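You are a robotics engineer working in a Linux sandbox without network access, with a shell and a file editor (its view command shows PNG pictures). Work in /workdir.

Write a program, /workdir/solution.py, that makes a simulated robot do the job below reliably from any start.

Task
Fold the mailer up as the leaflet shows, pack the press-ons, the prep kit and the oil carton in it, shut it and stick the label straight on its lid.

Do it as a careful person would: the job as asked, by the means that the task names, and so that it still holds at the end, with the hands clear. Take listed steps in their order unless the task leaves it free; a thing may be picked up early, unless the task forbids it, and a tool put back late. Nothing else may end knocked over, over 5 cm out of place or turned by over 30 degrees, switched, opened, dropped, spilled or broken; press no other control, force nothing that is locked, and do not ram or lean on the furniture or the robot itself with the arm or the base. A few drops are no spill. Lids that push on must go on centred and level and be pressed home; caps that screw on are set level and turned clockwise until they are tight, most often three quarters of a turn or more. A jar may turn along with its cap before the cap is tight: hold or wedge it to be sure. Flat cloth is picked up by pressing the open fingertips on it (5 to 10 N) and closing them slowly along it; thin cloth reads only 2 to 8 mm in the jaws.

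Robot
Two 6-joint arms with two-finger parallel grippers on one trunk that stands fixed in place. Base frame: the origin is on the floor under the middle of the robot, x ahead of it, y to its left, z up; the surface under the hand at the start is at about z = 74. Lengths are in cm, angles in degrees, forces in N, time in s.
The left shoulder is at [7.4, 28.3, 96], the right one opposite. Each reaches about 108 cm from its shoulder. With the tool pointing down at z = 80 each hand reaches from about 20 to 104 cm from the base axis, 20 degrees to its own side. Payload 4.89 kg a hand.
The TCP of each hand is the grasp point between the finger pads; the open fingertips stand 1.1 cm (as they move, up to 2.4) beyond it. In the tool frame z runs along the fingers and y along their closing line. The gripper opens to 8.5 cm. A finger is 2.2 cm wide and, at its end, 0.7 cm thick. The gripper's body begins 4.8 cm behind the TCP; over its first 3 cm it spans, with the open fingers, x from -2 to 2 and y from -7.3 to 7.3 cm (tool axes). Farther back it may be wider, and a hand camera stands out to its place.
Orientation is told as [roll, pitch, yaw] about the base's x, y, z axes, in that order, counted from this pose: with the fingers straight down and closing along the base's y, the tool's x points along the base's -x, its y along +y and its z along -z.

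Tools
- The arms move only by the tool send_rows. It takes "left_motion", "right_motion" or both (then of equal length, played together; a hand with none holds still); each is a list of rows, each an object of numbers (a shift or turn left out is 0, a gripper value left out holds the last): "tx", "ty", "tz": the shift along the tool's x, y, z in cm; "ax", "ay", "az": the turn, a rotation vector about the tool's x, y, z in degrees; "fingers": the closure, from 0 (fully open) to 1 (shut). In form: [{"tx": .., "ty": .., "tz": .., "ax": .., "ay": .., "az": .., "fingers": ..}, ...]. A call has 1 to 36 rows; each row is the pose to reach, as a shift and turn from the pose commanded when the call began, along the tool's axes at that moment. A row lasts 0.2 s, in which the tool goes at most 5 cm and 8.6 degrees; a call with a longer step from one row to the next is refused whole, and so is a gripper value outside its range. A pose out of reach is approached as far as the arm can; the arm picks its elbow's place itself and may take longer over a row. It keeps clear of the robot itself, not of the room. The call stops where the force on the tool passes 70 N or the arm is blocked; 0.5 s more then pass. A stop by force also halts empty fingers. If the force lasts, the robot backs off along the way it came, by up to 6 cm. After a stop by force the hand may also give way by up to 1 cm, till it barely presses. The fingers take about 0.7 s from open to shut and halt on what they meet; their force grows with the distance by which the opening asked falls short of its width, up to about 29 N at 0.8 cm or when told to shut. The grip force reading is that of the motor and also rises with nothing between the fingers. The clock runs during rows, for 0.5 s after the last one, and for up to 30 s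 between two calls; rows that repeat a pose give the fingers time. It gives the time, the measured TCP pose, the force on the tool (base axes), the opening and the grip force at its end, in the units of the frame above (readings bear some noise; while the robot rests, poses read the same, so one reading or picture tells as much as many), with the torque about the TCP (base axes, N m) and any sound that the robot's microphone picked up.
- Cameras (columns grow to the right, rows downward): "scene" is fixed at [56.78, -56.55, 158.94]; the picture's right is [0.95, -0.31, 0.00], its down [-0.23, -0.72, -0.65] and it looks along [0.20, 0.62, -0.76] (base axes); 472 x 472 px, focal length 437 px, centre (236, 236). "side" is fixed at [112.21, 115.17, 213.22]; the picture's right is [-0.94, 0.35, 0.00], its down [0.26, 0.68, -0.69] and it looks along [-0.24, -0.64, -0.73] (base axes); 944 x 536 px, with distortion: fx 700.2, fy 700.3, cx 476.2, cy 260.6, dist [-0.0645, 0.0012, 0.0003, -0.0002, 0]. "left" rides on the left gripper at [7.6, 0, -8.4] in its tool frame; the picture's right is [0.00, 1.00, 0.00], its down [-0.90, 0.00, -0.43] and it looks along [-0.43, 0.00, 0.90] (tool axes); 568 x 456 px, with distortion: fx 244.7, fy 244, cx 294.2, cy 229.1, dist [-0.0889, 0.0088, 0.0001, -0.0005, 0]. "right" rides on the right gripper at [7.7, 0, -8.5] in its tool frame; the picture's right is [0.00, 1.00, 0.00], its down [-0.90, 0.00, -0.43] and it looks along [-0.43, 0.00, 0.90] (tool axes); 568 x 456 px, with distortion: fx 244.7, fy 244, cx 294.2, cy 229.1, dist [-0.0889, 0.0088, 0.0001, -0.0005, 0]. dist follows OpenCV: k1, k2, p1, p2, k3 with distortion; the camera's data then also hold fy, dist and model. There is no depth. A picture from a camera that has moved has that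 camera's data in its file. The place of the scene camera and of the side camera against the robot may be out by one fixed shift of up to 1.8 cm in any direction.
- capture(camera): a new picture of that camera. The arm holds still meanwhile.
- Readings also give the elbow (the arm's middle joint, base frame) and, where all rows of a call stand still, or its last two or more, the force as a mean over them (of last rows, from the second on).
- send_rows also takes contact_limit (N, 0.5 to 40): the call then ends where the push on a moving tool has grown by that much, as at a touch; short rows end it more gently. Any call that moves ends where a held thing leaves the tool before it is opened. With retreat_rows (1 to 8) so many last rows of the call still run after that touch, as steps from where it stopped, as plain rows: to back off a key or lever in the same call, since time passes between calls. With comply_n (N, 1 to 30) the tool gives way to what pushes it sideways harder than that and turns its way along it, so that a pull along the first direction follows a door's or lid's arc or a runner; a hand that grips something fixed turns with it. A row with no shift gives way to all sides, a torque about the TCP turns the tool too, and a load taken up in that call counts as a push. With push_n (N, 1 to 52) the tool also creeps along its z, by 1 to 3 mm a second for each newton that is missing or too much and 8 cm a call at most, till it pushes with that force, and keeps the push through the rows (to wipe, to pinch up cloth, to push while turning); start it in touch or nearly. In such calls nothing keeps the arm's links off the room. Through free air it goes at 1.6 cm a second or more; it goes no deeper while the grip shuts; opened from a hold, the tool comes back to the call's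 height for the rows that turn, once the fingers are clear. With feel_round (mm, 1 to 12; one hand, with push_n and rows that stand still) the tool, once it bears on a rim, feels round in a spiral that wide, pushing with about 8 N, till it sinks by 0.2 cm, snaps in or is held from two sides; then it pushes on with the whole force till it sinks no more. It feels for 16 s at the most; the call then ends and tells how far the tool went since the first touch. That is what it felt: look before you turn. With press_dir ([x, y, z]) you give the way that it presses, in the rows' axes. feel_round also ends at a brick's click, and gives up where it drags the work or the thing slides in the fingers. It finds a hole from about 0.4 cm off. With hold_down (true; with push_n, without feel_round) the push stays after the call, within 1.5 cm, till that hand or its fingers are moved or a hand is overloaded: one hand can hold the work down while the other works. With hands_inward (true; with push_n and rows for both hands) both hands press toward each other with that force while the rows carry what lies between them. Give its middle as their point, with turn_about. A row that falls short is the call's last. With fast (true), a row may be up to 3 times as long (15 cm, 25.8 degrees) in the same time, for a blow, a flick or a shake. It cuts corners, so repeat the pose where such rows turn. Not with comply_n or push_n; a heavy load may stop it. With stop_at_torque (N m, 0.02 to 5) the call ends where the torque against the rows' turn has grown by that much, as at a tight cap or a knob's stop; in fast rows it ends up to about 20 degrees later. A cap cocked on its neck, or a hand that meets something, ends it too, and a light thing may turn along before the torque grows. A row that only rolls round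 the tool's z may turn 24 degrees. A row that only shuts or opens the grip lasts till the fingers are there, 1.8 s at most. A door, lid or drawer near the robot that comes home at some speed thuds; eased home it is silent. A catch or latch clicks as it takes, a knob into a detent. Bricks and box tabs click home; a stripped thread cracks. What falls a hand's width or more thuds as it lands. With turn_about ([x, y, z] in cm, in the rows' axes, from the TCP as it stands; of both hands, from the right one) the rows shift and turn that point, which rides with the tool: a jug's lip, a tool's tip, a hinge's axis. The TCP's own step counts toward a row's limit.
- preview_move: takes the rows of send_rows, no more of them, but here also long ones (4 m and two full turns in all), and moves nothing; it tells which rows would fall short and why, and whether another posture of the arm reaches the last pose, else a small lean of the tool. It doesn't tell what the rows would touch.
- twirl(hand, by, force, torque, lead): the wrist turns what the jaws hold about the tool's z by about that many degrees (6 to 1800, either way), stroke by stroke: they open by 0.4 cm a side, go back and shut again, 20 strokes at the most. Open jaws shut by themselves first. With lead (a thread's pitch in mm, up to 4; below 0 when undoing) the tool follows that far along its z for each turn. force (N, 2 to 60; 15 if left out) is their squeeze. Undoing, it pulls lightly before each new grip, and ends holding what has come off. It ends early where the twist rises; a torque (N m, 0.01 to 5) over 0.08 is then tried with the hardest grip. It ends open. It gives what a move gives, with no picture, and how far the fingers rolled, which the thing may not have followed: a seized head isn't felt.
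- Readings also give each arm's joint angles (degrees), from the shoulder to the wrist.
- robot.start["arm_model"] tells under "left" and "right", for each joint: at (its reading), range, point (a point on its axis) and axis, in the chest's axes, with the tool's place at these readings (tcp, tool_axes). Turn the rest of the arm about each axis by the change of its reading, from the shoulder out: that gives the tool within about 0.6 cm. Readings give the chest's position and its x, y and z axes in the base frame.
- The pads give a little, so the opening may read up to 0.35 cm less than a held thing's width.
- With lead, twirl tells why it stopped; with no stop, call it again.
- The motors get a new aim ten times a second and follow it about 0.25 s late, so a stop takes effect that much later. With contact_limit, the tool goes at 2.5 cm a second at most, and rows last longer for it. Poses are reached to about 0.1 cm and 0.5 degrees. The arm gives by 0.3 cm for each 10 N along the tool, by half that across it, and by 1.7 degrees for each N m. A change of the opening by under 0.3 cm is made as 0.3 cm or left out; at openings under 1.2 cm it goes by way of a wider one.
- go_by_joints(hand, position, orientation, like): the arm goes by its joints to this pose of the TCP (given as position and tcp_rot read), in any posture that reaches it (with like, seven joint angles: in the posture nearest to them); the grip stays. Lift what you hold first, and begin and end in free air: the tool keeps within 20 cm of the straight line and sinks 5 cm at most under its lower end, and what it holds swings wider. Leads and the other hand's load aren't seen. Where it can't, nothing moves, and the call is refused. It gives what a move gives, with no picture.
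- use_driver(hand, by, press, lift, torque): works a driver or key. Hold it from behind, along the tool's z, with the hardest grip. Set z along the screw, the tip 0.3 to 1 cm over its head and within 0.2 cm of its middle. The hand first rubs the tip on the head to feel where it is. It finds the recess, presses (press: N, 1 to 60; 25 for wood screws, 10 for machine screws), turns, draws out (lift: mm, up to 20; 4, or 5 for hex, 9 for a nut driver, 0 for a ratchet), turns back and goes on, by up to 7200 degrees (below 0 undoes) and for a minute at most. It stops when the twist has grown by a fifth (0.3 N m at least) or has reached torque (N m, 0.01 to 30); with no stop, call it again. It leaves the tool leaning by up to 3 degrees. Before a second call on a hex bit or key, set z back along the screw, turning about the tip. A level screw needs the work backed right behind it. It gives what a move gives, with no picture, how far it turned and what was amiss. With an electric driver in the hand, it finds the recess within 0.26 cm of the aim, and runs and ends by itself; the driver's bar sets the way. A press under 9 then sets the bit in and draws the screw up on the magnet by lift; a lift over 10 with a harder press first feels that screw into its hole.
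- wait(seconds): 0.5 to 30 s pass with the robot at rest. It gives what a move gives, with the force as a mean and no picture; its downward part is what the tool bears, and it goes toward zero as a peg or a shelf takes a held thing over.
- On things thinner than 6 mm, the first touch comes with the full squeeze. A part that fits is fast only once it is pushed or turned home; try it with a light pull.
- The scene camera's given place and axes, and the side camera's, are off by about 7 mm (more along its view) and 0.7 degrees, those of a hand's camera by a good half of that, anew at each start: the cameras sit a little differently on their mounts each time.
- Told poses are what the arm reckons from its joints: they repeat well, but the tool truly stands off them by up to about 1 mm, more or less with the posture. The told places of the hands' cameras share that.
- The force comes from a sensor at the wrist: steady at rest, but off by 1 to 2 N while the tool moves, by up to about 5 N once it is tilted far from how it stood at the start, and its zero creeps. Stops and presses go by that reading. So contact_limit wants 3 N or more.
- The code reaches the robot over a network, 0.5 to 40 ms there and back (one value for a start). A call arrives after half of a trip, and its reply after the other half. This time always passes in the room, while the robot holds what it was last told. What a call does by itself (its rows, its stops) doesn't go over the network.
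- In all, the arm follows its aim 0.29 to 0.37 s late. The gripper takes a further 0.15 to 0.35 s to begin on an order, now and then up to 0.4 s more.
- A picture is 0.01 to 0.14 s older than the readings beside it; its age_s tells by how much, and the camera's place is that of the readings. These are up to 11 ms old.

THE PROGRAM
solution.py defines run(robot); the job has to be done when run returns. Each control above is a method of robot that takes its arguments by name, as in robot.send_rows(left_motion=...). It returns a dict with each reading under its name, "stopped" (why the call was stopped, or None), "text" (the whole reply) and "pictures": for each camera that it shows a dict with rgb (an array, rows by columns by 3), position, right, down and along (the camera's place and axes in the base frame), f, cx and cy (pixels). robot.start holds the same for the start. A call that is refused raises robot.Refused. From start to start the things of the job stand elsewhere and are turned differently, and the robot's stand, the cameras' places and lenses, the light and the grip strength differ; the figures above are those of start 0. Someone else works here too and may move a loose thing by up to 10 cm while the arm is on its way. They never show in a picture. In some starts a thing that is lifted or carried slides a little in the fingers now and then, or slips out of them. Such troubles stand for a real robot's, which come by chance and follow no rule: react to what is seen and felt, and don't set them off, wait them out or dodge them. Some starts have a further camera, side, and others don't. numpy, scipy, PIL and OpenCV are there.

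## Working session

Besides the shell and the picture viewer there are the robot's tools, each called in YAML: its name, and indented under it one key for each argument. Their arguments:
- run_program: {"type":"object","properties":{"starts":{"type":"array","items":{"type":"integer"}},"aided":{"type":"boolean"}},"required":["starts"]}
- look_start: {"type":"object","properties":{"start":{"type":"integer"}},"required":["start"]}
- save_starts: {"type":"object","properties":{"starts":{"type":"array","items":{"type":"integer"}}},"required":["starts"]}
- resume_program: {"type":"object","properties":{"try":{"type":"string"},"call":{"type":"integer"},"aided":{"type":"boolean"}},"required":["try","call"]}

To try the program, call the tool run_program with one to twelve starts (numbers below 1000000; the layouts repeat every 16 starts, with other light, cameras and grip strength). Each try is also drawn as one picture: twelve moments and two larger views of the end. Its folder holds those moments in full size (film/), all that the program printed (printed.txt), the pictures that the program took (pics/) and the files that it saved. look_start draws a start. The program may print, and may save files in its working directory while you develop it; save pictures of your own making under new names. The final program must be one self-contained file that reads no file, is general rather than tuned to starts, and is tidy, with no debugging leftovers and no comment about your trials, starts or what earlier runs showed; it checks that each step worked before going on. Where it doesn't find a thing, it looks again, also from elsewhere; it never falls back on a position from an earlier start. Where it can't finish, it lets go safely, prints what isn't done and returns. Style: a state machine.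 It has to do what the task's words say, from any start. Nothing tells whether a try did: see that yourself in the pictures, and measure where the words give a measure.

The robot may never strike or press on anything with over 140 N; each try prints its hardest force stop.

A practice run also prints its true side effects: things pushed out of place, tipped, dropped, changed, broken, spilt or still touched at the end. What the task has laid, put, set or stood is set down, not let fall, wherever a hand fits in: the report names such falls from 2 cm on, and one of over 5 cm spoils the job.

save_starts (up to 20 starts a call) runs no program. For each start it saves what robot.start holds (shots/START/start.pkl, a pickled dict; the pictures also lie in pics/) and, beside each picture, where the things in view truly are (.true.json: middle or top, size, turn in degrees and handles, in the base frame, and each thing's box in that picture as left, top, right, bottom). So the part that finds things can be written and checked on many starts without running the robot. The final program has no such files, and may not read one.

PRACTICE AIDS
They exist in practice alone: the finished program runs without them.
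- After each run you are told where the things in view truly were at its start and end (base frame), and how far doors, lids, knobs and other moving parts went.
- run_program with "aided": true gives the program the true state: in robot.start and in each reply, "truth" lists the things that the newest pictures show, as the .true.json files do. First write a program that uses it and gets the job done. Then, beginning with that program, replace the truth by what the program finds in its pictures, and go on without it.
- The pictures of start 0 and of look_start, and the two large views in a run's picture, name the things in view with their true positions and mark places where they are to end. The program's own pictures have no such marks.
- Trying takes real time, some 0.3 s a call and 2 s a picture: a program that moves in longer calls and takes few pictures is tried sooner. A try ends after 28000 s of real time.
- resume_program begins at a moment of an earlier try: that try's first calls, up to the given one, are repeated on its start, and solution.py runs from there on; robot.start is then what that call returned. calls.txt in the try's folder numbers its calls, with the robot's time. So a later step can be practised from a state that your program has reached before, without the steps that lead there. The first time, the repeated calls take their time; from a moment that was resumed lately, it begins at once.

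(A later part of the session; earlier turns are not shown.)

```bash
                pinch = steady_front_wall(H, OTHER[hand], self.box, self.folds["front"])
                roll_side(H, hand, self.box, pinch, 9.5 if self.locked else 23)
                clicked = lock_side(H, hand, self.box)
                self.note_box(self.box, front=90, back=90, **dict.fromkeys(SIDE_WALL[hand], 90))
                leave_card(H, OTHER[hand])
                self.look("lid")
                if not clicked:
                    raise Failure(f"the {hand} side wall's tabs didn't click home")
                self.locked.append(hand)
        return "pack"

    def pack(self):
        H = self.hands
        for name in GOODS:
            if name not in self.packed:
                self.fetch(name)
                H.travel("left", self.box.pose(stowed_pose(name, H.aim["left"].width)).moved(9 * Z), 10)
                seen_held(self, name)  #D
                set_down(H, name, self.box.pose(stowed_pose(name, H.aim["left"].width)), 7.5)
                self.carried = None
                self.packed.append(name)
                self.look("lid")
                seen_good(self, name)  #D
        return "wings"

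    def wings(self):
        H = self.hands
        for hand in SIDE:
            wing = hand + " wing"
            if self.folds.get(wing, 0) < 78:
                steady_lid(H, OTHER[hand], self.box, self.folds["lid"], 0)
                fold_flap(H, hand, self.box, 1, 90, WING_X, 13.6)
                self.note_box(self.box, **{wing: 90})
                leave_card(H, OTHER[hand])
                self.look("lid", wing)
                if self.folds[wing] < 78:
                    raise Failure(f"the {wing} doesn't stay folded")
        return "shut"

    def shut(self):
        H = self.hands
        hold_box(H, self.box)
        if self.folds.get("tuck", 0) < 30:
            bend_tuck(H, self.box, self.folds["lid"], self.folds.get("tuck", 0))
            self.note_box(self.box, lid=0, tuck=46)
        tuck_in(H, self.box, self.folds["lid"], self.folds["tuck"])
        self.note_box(self.box, lid=90, tuck=90)
        H.lift("right", 3)
        self.look("lid", "tuck")
        if self.folds["lid"] < 84:
            raise Failure("the lid doesn't stay shut")
        return "take label"

    def take_label(self):
        H = self.hands
        for _ in range(4):
            H.travel("right", over_label(self.label), 15)
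            label = find_label([self.view("right")], within(self.label, 14))
            label = label or find_label(self.overviews(), self.free_table() & ~within(self.box, 11))
            if label is None:
                raise Failure("the label can't be found")
            still = apart(label, self.label) < 1.5 and askew(label, self.label) < 10
            self.note_label(label)
            if still:
                seen_label(self)  #D
                peel_label(H, label)
                return "stick label"
        raise Failure("the label can't be found")

    def stick(self):
        H = self.hands
        H.travel("right", laying(self.box, LABEL_SLOPE, lift=4), 15)
        H.travel("left", self.box.pose(Pose([0, 9, 23], axes(leaning(15, 180), -X), 3.0)), 20)
        views = [self.view("left")]
        held = find_held_label(views, H.pose("right"))
        seen_label(self, views, held)  #D
        if held is None:
            raise Failure("the label isn't in the fingers")
        H.travel("left", dabbing(self.box, 2.8).moved(self.box.R @ vec(-12, 0, 8)), 14)
        stick_label(H, self.box, held)
        self.look()
        seen_label(self)  #D
        return "done"


STATES = {"survey": Job.survey, "make room": Job.make_room, "turn blank": Job.turn_blank,
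          "front wall": Job.front_wall, "back wall": Job.back_wall, "ears": Job.ears, "sides": Job.sides,
          "pack": Job.pack, "wings": Job.wings, "shut": Job.shut, "take label": Job.take_label,
          "stick label": Job.stick}


def run(robot):
    job, state, failures = Job(robot), "survey", collections.Counter()
    job, state = restore(job, state)  #D
    while state != "done":
        if not checkpoint(job, state): return  #D
        try:
            state = STATES[state](job)
        except Failure as failure:
            print(f"{state}: {failure}")
            if STRICT: snap(job.hands, 'scene', 'left', 'right'); say(job.hands, 'failed', job.box, 'lr'); return  #D
            failures[state] += 1
            job.let_go()
            if failures[state] >= ATTEMPTS:
                print("Not done:", ", ".join(list(STATES)[list(STATES).index(state):]))
                return
    print("The mailer is folded, packed, shut and labelled.")
E
python3 - <<'E'
s=open('/workdir/src/a_sight.py').read()
s=s.replace("return (Frame(*values), score, quality) if","return Frame(*values) if")
s=s.replace('''def leaflet_face(frame):''','''def calibrate(views, box, mounts):
    """Finds, from many views of the flat blank, how each camera sits on its mount. Gives the blank's frame, or None."""
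    def shape(values, eye):
        mounts["left"], mounts["right"] = values[3:9], values[9:]
        return board_faces(Frame(*values[:3]), {}, eye)

    values, quality = fit(views, shape, "pink", np.r_[box.values, np.zeros(12)], vec(2, 2, 5, *[0.3] * 12), (12, 8, 4, 2, 2))
    shape(values if quality > 0.8 else np.zeros(15), Z)
    return Frame(*values[:3]) if quality > 0.8 else None


def find_mailer(views, box, folds, creases, least=0.55):
    """The mailer's frame near `box` and the angles of the named creases, or None."""
    def shaped(values):
        return Frame(*values[:3]), {**folds, **dict(zip(creases, values[3:]))}

    def score(values):
        return covers(list(panels(*shaped(values)).values())) - 0.3 * np.abs(values[3:] - expected[3:]).sum()

    covers, expected = overlap(views, "pink", "wood"), vec(*box.values, *(folds.get(name, 0) for name in creases))
    values = expected.copy()
    for i in range(3, len(values)):
        values = max([values] + [np.r_[values[:i], angle, values[i + 1:]] for angle in range(0, 100, 15)], key=score)
    values, _ = climb(score, values, [2, 2, 4] + [10] * len(creases), 2)
    values, quality = fit(views, lambda v, eye: board_faces(*shaped(v), eye), "pink", values,
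                          vec(1, 1, 3, *[8] * len(creases)), (8, 4, 2))
    LAST['quality'] = quality  #D
    return (Frame(*values[:3]), dict(zip(creases, values[3:]))) if quality > least else None


def search_mailer(views, folds, creases):
    """The same with no idea of where the mailer stands."""
    covers, pink = overlap(views, "pink", "wood"), cv2.blur(top_view(views, "pink", 3), (25, 25))
    x, y = GRID[np.unravel_index(np.argmax(cv2.blur(pink, (15, 15))), pink.shape)]
    guesses = [climb(lambda v: covers(list(panels(Frame(*v), folds).values())), [x, y, yaw], [6, 6, 12], 2)
               for yaw in range(-180, 180, 45)]
    return find_mailer(views, Frame(*max(guesses, key=lambda guess: guess[1])[0]), folds, creases, 0.45)


def leaflet_face(frame):''')
open('/workdir/src/a_sight.py','w').write(s)
s=open('/workdir/src/e_shut.py').read()
s=s.replace('''def laying(''','''def find_held_label(views, hand):
    """How the label lies in the fingers: shifted across and along, and skewed; or None."""
    covers = overlap(views, "white", "pink")
    values, _ = climb(lambda v: covers(held_label(hand, v)), [0, 0, 0, LABEL_SLOPE], [0.6, 0.6, 6, 0], 2)
    values, quality = fit(views, lambda v, eye: held_label(hand, v), "white", values, vec(0.5, 0.5, 6, 3), (8, 4, 2))
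    LAST['quality'], LAST['values'] = quality, values  #D
    return values[:3] if quality > 0.4 else None


def laying(''')
open('/workdir/src/e_shut.py','w').write(s)
s=open('/workdir/src/a_geom.py').read()
s=s.replace("import re\n","import collections\nimport itertools\nimport re\n").replace("from scipy.optimize import least_squares\n","")
open('/workdir/src/a_geom.py','w').write(s)
E
cat > dev/aid.py <<'E'


import pickle, base64, zlib
TRUTH, LAST, NCALL, RAW, DUMPS = {}, {}, [0], [], [0]
STRICT, UNTIL, SAVED = True, None, None
def _note(o):
    t = o.get('truth')
    if t:
        t = t['things'] if isinstance(t, dict) else t
        for x in TRUTH.values(): x['fresh'] = False
        for x in t: TRUTH[x['name']] = dict(x, fresh=True)
class Counted:
    def __init__(s, robot): s.r = robot; s.start = robot.start; s.Refused = robot.Refused; _note(robot.start)
    def __getattr__(s, name):
        def call(**k):
            o = getattr(s.r, name)(**k); NCALL[0] += 1; _note(o)
            st = o.get('stopped')
            if st and 'changed by' not in st: print('   STOP', NCALL[0], st[8:150])
            m = re.search(r"heard:[^.\n]*", o.get('text', ''))
            if m: print('   SOUND', NCALL[0], m.group(0))
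            if name == 'capture': RAW.append((k['camera'], o['pictures'][k['camera']])); del RAW[:-14]
            return o
        return call
def short(n):
    n = n.split()[1:]
    return n[0] if len(n) == 1 else ''.join(w[0] for w in n)
KEY = {'front': 'fw', 'back': 'bw', 'lid': 'lid', 'tuck': 'tf', **{f'{s} {p}': s[0] + k for s in SIDE for p, k in (('front ear', 'fe'), ('back ear', 'be'), ('wing', 'lw'), ('outer', 'ow'), ('top', 'wt'), ('inner', 'iw'))}}
def ang(n): return next((x['now'] for x in TRUTH.values() if 'now' in x and short(x['name']) == n), np.nan)
def say(H, tag, M=None, hands='', only=None):
    out = f" [{tag}] c{NCALL[0]} "
    for h in [h for h in SIDE if h[0] in hands]:
        tip, F = H.pose(h).tip, np.array(H.state[h + '_ft_force'], float)
        if M: tip, F = M.local(tip), F @ M.R
        out += f"{h[0].upper()}{np.round(tip, 1).tolist()} F{np.round(F).astype(int).tolist()} w{H.width(h):.2f} ".replace(', ', ',')
    m = TRUTH.get('mailer')
    if m and M and m['fresh']: out += f"off{np.round(M.local(m['centre'])[:2], 1).tolist()}{wrap(m['yaw'] - M.yaw):.0f} ".replace(', ', ',')
    a = [f"{short(x['name'])}={x['now']:.0f}" for x in TRUTH.values() if 'now' in x and x['fresh'] and (short(x['name']) in only.split() if only else abs(x['now']) > 3 and abs(x['now'] - 90) > 3)]
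    print(out + ' '.join(sorted(a)))
def snap(H, *cams):
    for c in cams: H.robot.capture(camera=c)
def err(F, name, per=360):
    t = TRUTH.get(name)
    if not t or F is None: return '?'
    return f"({F.origin[0] - t['centre'][0]:.2f},{F.origin[1] - t['centre'][1]:.2f},{wrap(F.yaw - t['yaw'], per):.1f}{'' if t['fresh'] else ' old'})"
def dump(job, kind, n, **more):
    DUMPS[0] += 1
    pickle.dump(dict(raw=RAW[-n:], mounts=job.mounts, box=job.box and job.box.values, folds=dict(job.folds), truth=TRUTH, **more), open(f'{kind}{NCALL[0]:03d}.pkl', 'wb'))
def seen(job, views, creases):
    print(f" look c{NCALL[0]} {np.round(job.box.values, 1)} err{err(job.box, 'mailer')} q{LAST['quality']:.2f}", *[f"{c}={job.folds[c]:.0f}/{ang(KEY[c]):.0f}" for c in creases])
    dump(job, 'look', len(views), creases=creases)
def seen_all(job, views):
    print(' table', np.round(job.table), 'bench', job.bench.values, 'box', np.round(job.box.values), err(job.box, 'mailer'), *[err(p, n, 180) for n, p in job.goods.items()], err(job.label, 'label'), 'leaflet', np.round(job.leaflet.values))
    dump(job, 'all', len(views))
def seen_good(job, name):
    t = TRUTH.get(name)
    if name in job.packed and t: print(f"  {name} lies", np.round(job.box.local(t['centre']), 1), round(wrap(t['yaw'] - job.box.yaw)), t['tilt'], t['foot_top_z'])
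    else: print(f"  {name} c{NCALL[0]}", np.round(job.goods[name].values), err(job.goods[name], name, 180)); dump(job, 'good', 1, name=name)
def seen_held(job, name):
    job.view('right'); t = TRUTH.get(name)
    if t: print(f"  {name} held", np.round(job.box.local(t['centre']), 1), round(wrap(t['yaw'] - job.box.yaw)), t['tilt'])
    p = job.hands.pose('left'); dump(job, 'held', 1, name=name, hand=(p.tip, p.R, p.width))
def seen_label(job, views=None, held=None):
    t = TRUTH.get('label')
    print('  label', err(job.label, 'label'), t and (np.round(job.box.local(t['centre']), 2), round(wrap(t['yaw'] - job.box.yaw)), t['tilt'], t['foot_top_z']), views and (np.round(LAST['values'], 2), LAST['quality']))
    p = job.hands.pose('right'); dump(job, 'label', 1, hand=(p.tip, p.R, p.width))
def freeze(o):
    if isinstance(o, Frame): return ('Frame', o.values)
    if isinstance(o, Pose): return ('Pose', o.tip, o.R, o.width)
    return {k: freeze(v) for k, v in o.items()} if isinstance(o, dict) else o
def thaw(o):
    if isinstance(o, tuple) and o and isinstance(o[0], str): return Frame(*o[1]) if o[0] == 'Frame' else Pose(*o[1:]) if o[0] == 'Pose' else o
    return {k: thaw(v) for k, v in o.items()} if isinstance(o, dict) else o
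def checkpoint(job, state):
    H = job.hands
    print(f"== {state} c{NCALL[0]} t={H.state['clock']:.0f}")
    pickle.dump((state, NCALL[0], freeze({k: v for k, v in job.__dict__.items() if k != 'hands'}), freeze({k: v for k, v in H.__dict__.items() if k not in ('robot', 'state')})), open(f'cp{NCALL[0]:03d}.pkl', 'wb'))
    return state != UNTIL
def restore(job, state):
    job.hands.robot = Counted(job.hands.robot)
    if SAVED:
        state, NCALL[0], a, b = pickle.loads(zlib.decompress(base64.b64decode(SAVED)))
        job.__dict__.update(thaw(a)); job.hands.__dict__.update(thaw(b))
    return job, state
E
cat > dev/mk.py <<'E'
#!/usr/bin/env python3
"""mk.py final | mk.py [from=runs/X/cpNNN.pkl] [until=state] [strict=0] [extra=file]"""
import sys,base64,zlib,py_compile,os
os.chdir('/workdir')
src=''.join(open(f'src/{n}.py').read() for n in 'a_geom a_model a_sight b_hands c_fold d_pack e_shut f_job'.split())
if sys.argv[1:]==['final']:
    src=''.join(l for l in src.splitlines(True) if not l.rstrip().endswith('#D'))
else:
    o=dict(a.split('=',1) for a in sys.argv[1:]); src+=open('dev/aid.py').read()
    if 'from' in o: src+=f"SAVED={base64.b64encode(zlib.compress(open(o['from'],'rb').read()))!r}\n"
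    src+=f"UNTIL={o.get('until')!r}\nSTRICT={o.get('strict','1')=='1'}\n"
    if 'extra' in o: src+=open(o['extra']).read()
open('solution.py','w').write(src); py_compile.compile('solution.py',doraise=True)
E
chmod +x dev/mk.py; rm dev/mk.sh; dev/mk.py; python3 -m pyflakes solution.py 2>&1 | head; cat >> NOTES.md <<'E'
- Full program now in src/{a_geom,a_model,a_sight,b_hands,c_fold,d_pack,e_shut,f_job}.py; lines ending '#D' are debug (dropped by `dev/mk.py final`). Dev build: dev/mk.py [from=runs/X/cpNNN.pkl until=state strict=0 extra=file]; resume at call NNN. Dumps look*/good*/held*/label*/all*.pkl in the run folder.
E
cat > dev/t6.py <<'E'
import sys,pickle,time; sys.path.insert(0,'dev'); from dry import *
g=load([f'src/{n}.py' for n in 'a_geom a_model a_sight b_hands c_fold d_pack e_shut f_job'.split()]); globals().update(g); Dry=dryhands(g)
from col import truth
np.set_printoptions(precision=1,suppress=True,linewidth=160)
TAB={0:(56,-65,65),4:(46,-70,60),7:(56,-75,55),10:(41,-70,60),12:(36,-65,65),13:(56,-55,75),14:(36,-65,65),15:(51,-70,60)}
LEAF={0:(110.4,4.7,-80),4:(96.5,-9.5,-93),7:(107.9,-9,-95),10:(90.5,4.5,-91),12:(90.4,6.8,-98),13:(107.3,-6,-87),14:(88.6,-2,-84),15:(101,-5.3,-79)}
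for i in TAB:
    T=truth(i); F=lambda n:Frame(*T[n]['centre'][:2],T[n]['yaw']); t0=time.time()
    job=Job.__new__(Job); H=job.hands=Dry(); H.aim['right']=Pose([55,-50,110],DOWN,8.5); job.folds={}; job.goods={}; job.table=TAB[i]
    job.note_box(F('mailer')); job.note_label(F('label')); job.leaflet=Frame(*LEAF[i]); H.obstacles["leaflet"] = cover(leaflet_face(job.leaflet.shifted(0, 1))[0], 2.5, 1.3)
    for n in GOODS: job.note_good(n,F(n))
    job.bench=job.choose_bench(); way=job.turning_way(); space=job.work_space()
    print(i,'bench',job.bench.values,'way',len(way),'gap',round(min(gap(blank_spheres(f),np.vstack([H.obstacles['feeder'],H.obstacles['leaflet']])) for f in way),1),end=' ')
    while True:
        w=[n for n,p in job.goods.items() if gap(good_spheres(n,p),space)<1]
        if not w: break
        n=max(w,key=lambda n:grasp_room(H,n,handier(H,n,job.goods[n]))); job.goods[n]=handier(H,n,job.goods[n]); r=grasp_room(H,n,job.goods[n])
        p=job.parking_place(n,space); job.note_good(n,p); print(n[:4],f'room{r:.1f}',p.values[:2],end=' ')
    k=0
    while apart(job.box,job.flat_place())>1 or askew(job.box,job.flat_place())>2:
        job.note_box(drag(H,job.turning_way(),job.table[0])); k+=1
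        if k>6: break
    L=F('label'); rm=min(reach_margin('right',p) for p in (over_label(L),L.pose(Pose([0,-7,7.5],LABEL_HOLD,3)),L.pose(Pose([0,-2.6,15],LABEL_HOLD,3))))
    print('strokes',k,'label reach',round(rm),f'{time.time()-t0:.0f}s')
def seq(box):
    H=Dry(); H.width=lambda h:0.3
    def park(*hs):
        for h in hs: H.aim[h]=Pose([55,55*SIDE[h],105],DOWN,8.5)
    H.touch=lambda h,p,f=4,s=0:(H.move(h,p),f<6)[1]
    H.tag='w:'
    for h in SIDE: H.move(h,box.pose(Pose([-SIDE[h]*16,4,27],from_side(-SIDE[h],40),3.0)))
    for hand in SIDE:
        park('left','right'); steady_lid(H,OTHER[hand],box,0,0); fold_flap(H,hand,box,1,90,WING_X,13.6)
    park('left','right'); H.tag='t:'; hold_box(H,box); bend_tuck(H,box,0,0); tuck_in(H,box,0,46)
    H.tag='l:'; H.move('right',laying(box,40,lift=4)); H.move('left',box.pose(Pose([0, 9, 23], axes(leaning(15, 180), -X), 3.0))); stick_label(H,box,(0,0,0))
    return H.log
cs=[(60,0),(65,0),(68,0),(65,-3),(60,15),(57,17),(65,15)]
L=[seq(Frame(x,y,-90)) for x,y in cs]
print(' '*22,*[f'{str(c):>9}' for c in cs])
for k in L[0]: print(f'{k:22}',*[f'{l[k][0]:5.0f}/{min(l[k][1],30):<3.0f}' for l in L])
E
python3 dev/t6.py
```

```text
python3.13: No module named pyflakes
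0 bench [ 65.   0. -90.] way 4 gap 5.0 oil  room3.0 [79. 39.] prep room-0.6 [91. 45.] strokes 1 label reach 36 6s
4 bench [ 63.   0. -90.] way 5 gap 0.6 oil  room3.0 [79. 40.] pres room2.5 [55. 46.] prep room3.0 [71. 42.] strokes 1 label reach 37 6s
7 bench [ 65.   0. -90.] way 8 gap 1.1 pres room1.8 [81. 39.] prep room0.4 [87. 47.] oil  room-11.2 [71. 47.] strokes 1 label reach 37 7s
10 bench [ 60.   9. -90.] way 13 gap 1.1 pres room3.0 [52. 48.] prep room3.0 [80. 46.] oil  room3.0 [68. 48.] strokes 1 label reach -2 7s
12 bench [ 60.  10. -90.] way 31 gap 6.4 oil  room3.0 [73. 51.] prep room2.1 [51. 49.] pres room2.4 [83. 49.] strokes 2 label reach 21 11s
13 bench [ 65.   8. -90.] way 22 gap 2.8 prep room3.0 [79. 47.] oil  room2.1 [95. 47.] strokes 2 label reach 35 7s
14 bench [ 60.  17. -90.] way 41 gap 2.2 prep room3.0 [49. 55.] oil  room3.0 [75. 53.] Traceback (most recent call last):
  File "/workdir/dev/t6.py", line 18, in <module>
    p=job.parking_place(n,space); job.note_good(n,p); print(n[:4],f'room{r:.1f}',p.values[:2],end=' ')
  File "<string>", line 1396, in parking_place
Failure: there is no room to put the press-ons aside
```

```bash
cd /workdir && ls && wc -l src/*.py dev/*.py && cat src/a_geom.py src/a_model.py
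```

```text
__pycache__
dev
pics
runs
shots
solution.py
src
src_old
start0
v
   202 src/a_geom.py
    71 src/a_model.py
   330 src/a_sight.py
   145 src/b_hands.py
   302 src/c_fold.py
    75 src/d_pack.py
   150 src/e_shut.py
   378 src/f_job.py
    83 dev/aid.py
    13 dev/base0.py
    23 dev/col.py
    23 dev/dry.py
    22 dev/kin.py
   807 dev/label_script.py
   112 dev/lib0.py
    13 dev/mk.py
    14 dev/mont.py
    23 dev/t1.py
    24 dev/t2.py
    18 dev/t3.py
    13 dev/t4.py
    21 dev/t5.py
    40 dev/t6.py
    12 dev/vis0.py
  2914 total
"""Fold a mailer box, pack it, shut it and label it, with two arms and their cameras."""
import collections
import itertools
import re

import numpy as np
import cv2
from scipy.spatial.transform import Rotation

# ---------------------------------------------------------------- geometry

TABLE = 74.0
OPEN = 8.53
SIDE = {"left": 1, "right": -1}
OTHER = {"left": "right", "right": "left"}
X, Y, Z = np.eye(3)
DOWN = np.diag([-1.0, 1.0, -1.0])


def vec(*values):
    return np.array(values, float)


def unit(v):
    return np.asarray(v, float) / np.linalg.norm(v)


def sin(a):
    return np.sin(np.radians(a))


def cos(a):
    return np.cos(np.radians(a))


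def wrap(a, period=360.0):
    return (a + period / 2) % period - period / 2


def rot(rotvec):
    """Rotation matrix of a rotation vector in degrees."""
    return cv2.Rodrigues(np.radians(np.asarray(rotvec, float)))[0]


def rotvec(R):
    return np.degrees(Rotation.from_matrix(R).as_rotvec())


def heading(v):
    return float(np.degrees(np.arctan2(v[1], v[0])))


def leaning(lean, towards):
    """The way the fingers point when the wrist leans by `lean` towards the heading `towards`."""
    return -vec(sin(lean) * cos(towards), sin(lean) * sin(towards), cos(lean))


def axes(along, camera):
    """Tool axes with the fingers `along` and the hand camera on the side `camera`."""
    z = unit(along)
    x = unit(camera - z * (z @ camera))
    return np.c_[x, np.cross(z, x), z]


def tip_length(width):
    """How far the fingertips stand beyond the TCP at this opening."""
    return np.sqrt(5.75 ** 2 - (3.7 - (OPEN - width) / 2) ** 2) - 3.3


class Pose:
    """A hand's pose: the point between its fingertips, its axes and its opening."""

    def __init__(self, tip, R, width=0.0):
        self.tip, self.R, self.width = np.array(tip, float), R, float(width)

    @property
    def tcp(self):
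        return self.tip - self.R[:, 2] * tip_length(self.width)

    def moved(self, shift):
        return Pose(self.tip + shift, self.R, self.width)

    def back(self, distance):
        return self.moved(-distance * self.R[:, 2])

    def opened(self, width):
        return Pose(self.tip, self.R, width)

    def turned(self, turn, about):
        Q = rot(turn)
        return Pose(about + Q @ (self.tip - about), Q @ self.R, self.width)

    def reach(self, direction):
        """How far the shut fingertips stand out from their middle in this direction."""
        return 1.1 * abs(self.R[:, 0] @ direction) + 0.75 * abs(self.R[:, 1] @ direction)


class Frame:
    """A place and a turn on the table; z counts from the table top."""

    def __init__(self, x, y, yaw):
        self.origin, self.yaw, self.R = vec(x, y, TABLE), float(wrap(yaw)), rot(yaw * Z)
        self.values = vec(x, y, self.yaw)

    def shifted(self, x, y, turn=0.0):
        return Frame(*self.point([x, y, 0])[:2], self.yaw + turn)

    def point(self, p):
        return self.origin + np.asarray(p, float) @ self.R.T

    def local(self, p):
        return (np.asarray(p, float) - self.origin) @ self.R

    def pose(self, local):
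        return Pose(self.point(local.tip), self.R @ local.R, local.width)


# ---------------------------------------------------------------- arm model

UPPER_ARM, FOREARM, WRIST_OFFSET, WRIST, TOOL = 42.5, 39.2, 13.4, 10.0, 24.2


def solve_arm(hand, pose):
    """Joint angles and the shoulder, elbow and wrist points for a pose, or None out of reach."""
    s = SIDE[hand]
    base, z = vec(6, 42 * s, 96), pose.R[:, 2]
    wrist = pose.tcp - TOOL * z - base
    radius = np.hypot(wrist[0], wrist[1])
    if radius < WRIST_OFFSET + 5:
        return None
    pan = np.arctan2(wrist[1], wrist[0]) + s * np.arcsin(WRIST_OFFSET / radius)
    ahead = vec(np.cos(pan), np.sin(pan), 0)
    across = s * vec(ahead[1], -ahead[0], 0)
    link = s * np.cross(across, z)
    if np.linalg.norm(link) < 0.2:
        return None
    link = unit(link)
    end = wrist - WRIST * link
    x, y = end @ ahead, end[2]
    bend = (x * x + y * y - UPPER_ARM ** 2 - FOREARM ** 2) / (2 * UPPER_ARM * FOREARM)
    if abs(bend) > 1:
        return None
    q3 = np.arccos(bend)
    q2 = np.arctan2(x, y) - np.arctan2(FOREARM * np.sin(q3), UPPER_ARM + FOREARM * bend)
    q4 = q2 + q3 + np.arctan2(link[2], link @ ahead)
    q6 = -s * np.arctan2(link @ pose.R[:, 1], -link @ pose.R[:, 0])
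    joints = np.degrees([-s * pan, q2, q3, q4, np.arccos(z @ across), q6])
    elbow = base + UPPER_ARM * (np.sin(q2) * ahead + np.cos(q2) * Z)
    return joints, (base, elbow, base + end - WRIST_OFFSET * across, base + end, base + wrist)


def reach_margin(hand, pose):
    """Degrees left to the nearest joint limit or to the table; negative where the pose can't be taken."""
    arm = solve_arm(hand, pose)
    if arm is None:
        return -90.0
    q, over_table = arm[0], min(joint[2] for joint in arm[1][2:]) - TABLE - 6.5
    return min(4 * over_table, q[2] - 12, 155 - q[2], q[3] + 60, 265 - q[3], q[4] - 15, 165 - q[4], 172 - abs(q[5]))


def spheres(hand, pose):
    """Rows of x, y, z, radius that cover a hand and its arm."""
    finger = pose.width / 2
    tool = vec([0, finger + 0.3, 0.6, 1.2], [0, -finger - 0.3, 0.6, 1.2], [0, finger + 1.2, -2.4, 1.8],
               [0, -finger - 1.2, -2.4, 1.8], [0, 4.6, -6.5, 2.3], [0, -4.6, -6.5, 2.3], [0, 0, -7, 3.0],
               [0, 0, -11, 4.2], [-4.2, 0, -9.7, 2.4], [8.4, 0, -9.4, 2.3], [5.3, 0, -11, 1.5], [0, 0, -17, 4.4])
    tool[:, :3] = pose.tcp + tool[:, :3] @ pose.R.T
    arm = solve_arm(hand, pose)
    if arm is None:
        return tool
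    _, elbow, first, second, third = arm[1]
    links = [elbow + u * (first - elbow) for u in np.linspace(0, 1, 7)] + [second, third]
    return np.vstack([tool, np.c_[links, np.full(len(links), 6.0)]])


def gap(a, b):
    """The least distance between two sets of spheres."""
    if not len(a) or not len(b):
        return np.inf
    return float((np.linalg.norm(a[:, None, :3] - b[None, :, :3], axis=2) - a[:, None, 3] - b[None, :, 3]).min())


def blend(a, b, u):
    return Pose(a.tip + u * (b.tip - a.tip), a.R @ rot(u * rotvec(a.R.T @ b.R)), a.width + u * (b.width - a.width))


def sweep(hand, a, b):
    """Poses along the straight line from a to b, rolling the way round that the wrist's range allows."""
    za, zb = a.R[:, 2], b.R[:, 2]
    cross = np.cross(za, zb)
    swing = np.degrees(np.arctan2(np.linalg.norm(cross), za @ zb)) * cross / max(np.linalg.norm(cross), 1e-9)
    short = rotvec((rot(swing) @ a.R).T @ b.R)[2]
    ways = []
    for roll in (short, short - 360 * np.sign(short)):
        n = 1 + int(max(np.linalg.norm(b.tip - a.tip) / 4.2, np.hypot(np.linalg.norm(swing), roll) / 7.8))
        way = [Pose(a.tip + u * (b.tip - a.tip), rot(u * swing) @ a.R @ rot(u * roll * Z),
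                    a.width + u * (b.width - a.width)) for u in np.arange(1, n + 1) / n]
        rolls = [arm[0][5] for arm in (solve_arm(hand, p) for p in [a] + way) if arm]
        if len(rolls) < 2 or np.abs(np.diff(rolls)).max() < 180:
            return way
        ways.append(way)
    return ways[0]


# ---------------------------------------------------------------- the mailer's shape
# Its frame: x to the right, y to the back, the origin under the middle of its floor.

BOARD = 0.3
FLOOR_X, FLOOR_Y = 9.33, 5.87
WALL, LID, TUCK = 6.5, 11.47, 5.95
EAR_X, WING_X = 9.0, 8.2
LID_Y = FLOOR_Y + WALL
TUCK_Y = LID_Y + LID


def oblong(x0, x1, y0, y1):
    return [(x0, y0), (x1, y0), (x1, y1), (x0, y1)]


def cut_blank():
    """Each panel's parent, a point on its crease, the way it reaches from there, and its flat outline."""
    tuck = [(7.7, TUCK_Y), (7.7, 27.7), (7.1, 29.1), (5.6, TUCK_Y + TUCK)]
    blank = {"floor": (None, (0, 0), Y, oblong(-FLOOR_X, FLOOR_X, -FLOOR_Y, FLOOR_Y)),
             "front": ("floor", (0, -FLOOR_Y), -Y, oblong(-EAR_X, EAR_X, -LID_Y, -FLOOR_Y)),
             "back": ("floor", (0, FLOOR_Y), Y, oblong(-EAR_X, EAR_X, FLOOR_Y, LID_Y)),
             "lid": ("back", (0, LID_Y), Y, oblong(-WING_X, WING_X, LID_Y, TUCK_Y)),
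             "tuck": ("lid", (0, TUCK_Y), Y, tuck + [(-x, y) for x, y in tuck[::-1]])}
    ear = [(EAR_X, 6.15), (14.1, 6.15), (14.5, 6.5), (14.5, 10.55), (12, 11.95), (EAR_X, 12.15)]
    wing = [(WING_X, 12.65), (9.5, 13.05), (11, 14), (12.5, 15.7), (13.75, 17.7), (13.75, 21.3), (WING_X, 23.3)]
    for side, s in (("left", -1), ("right", 1)):
        parts = {"front ear": ("front", EAR_X, [(x, -y) for x, y in ear]), "back ear": ("back", EAR_X, ear),
                 "wing": ("lid", WING_X, wing), "outer": ("floor", FLOOR_X, oblong(FLOOR_X, 15.84, -6.05, 6.05)),
                 "top": (side + " outer", 15.84, oblong(15.84, 16.51, -5.85, 5.85)),
                 "inner": (side + " top", 16.51, [(16.51, -5.65), (22.85, -5.35), (22.85, 5.35), (16.51, 5.65)])}
        for name, (parent, x, outline) in parts.items():
            blank[f"{side} {name}"] = (parent, (s * x, 0), s * X, [(s * x, y) for x, y in outline])
    return blank


BLANK = cut_blank()
OUTLINES = {name: np.c_[outline, np.full(len(outline), BOARD / 2)] for name, (*_, outline) in BLANK.items()}


def fold(folds):
    """Each panel's turn and shift in the mailer's frame, with the creases at these angles."""
    placed = {}
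    for name, (parent, crease, away, _) in BLANK.items():
        R, shift = placed.get(parent, (np.eye(3), np.zeros(3)))
        if folds.get(name):
            turn, at = rot(folds[name] * vec(away[1], -away[0], 0)), vec(*crease, BOARD / 2)
            R, shift = R @ turn, shift + R @ (at - turn @ at)
        placed[name] = R, shift
    return placed


def panels(frame, folds):
    """Each panel's corners in the base frame."""
    return {name: frame.point(OUTLINES[name] @ R.T + shift) for name, (R, shift) in fold(folds).items()}


def cover(corners, spacing=2.0, radius=0.5):
    """Spheres spread over a convex panel."""
    middle, points = corners.mean(0), []
    for a, b in zip(corners, np.roll(corners, -1, 0)):
        rim = np.linspace(a, b, 2 + int(np.linalg.norm(b - a) / spacing))[:-1]
        points += [middle + u * (rim - middle) for u in (1.0, 0.7, 0.35)]
    points = np.vstack(points + [middle])
    return np.c_[points, np.full(len(points), radius)]


def mailer_spheres(frame, folds):
    points = np.vstack([cover(corners) for corners in panels(frame, folds).values()])
    return points[points[:, 2] > TABLE + 1]
```

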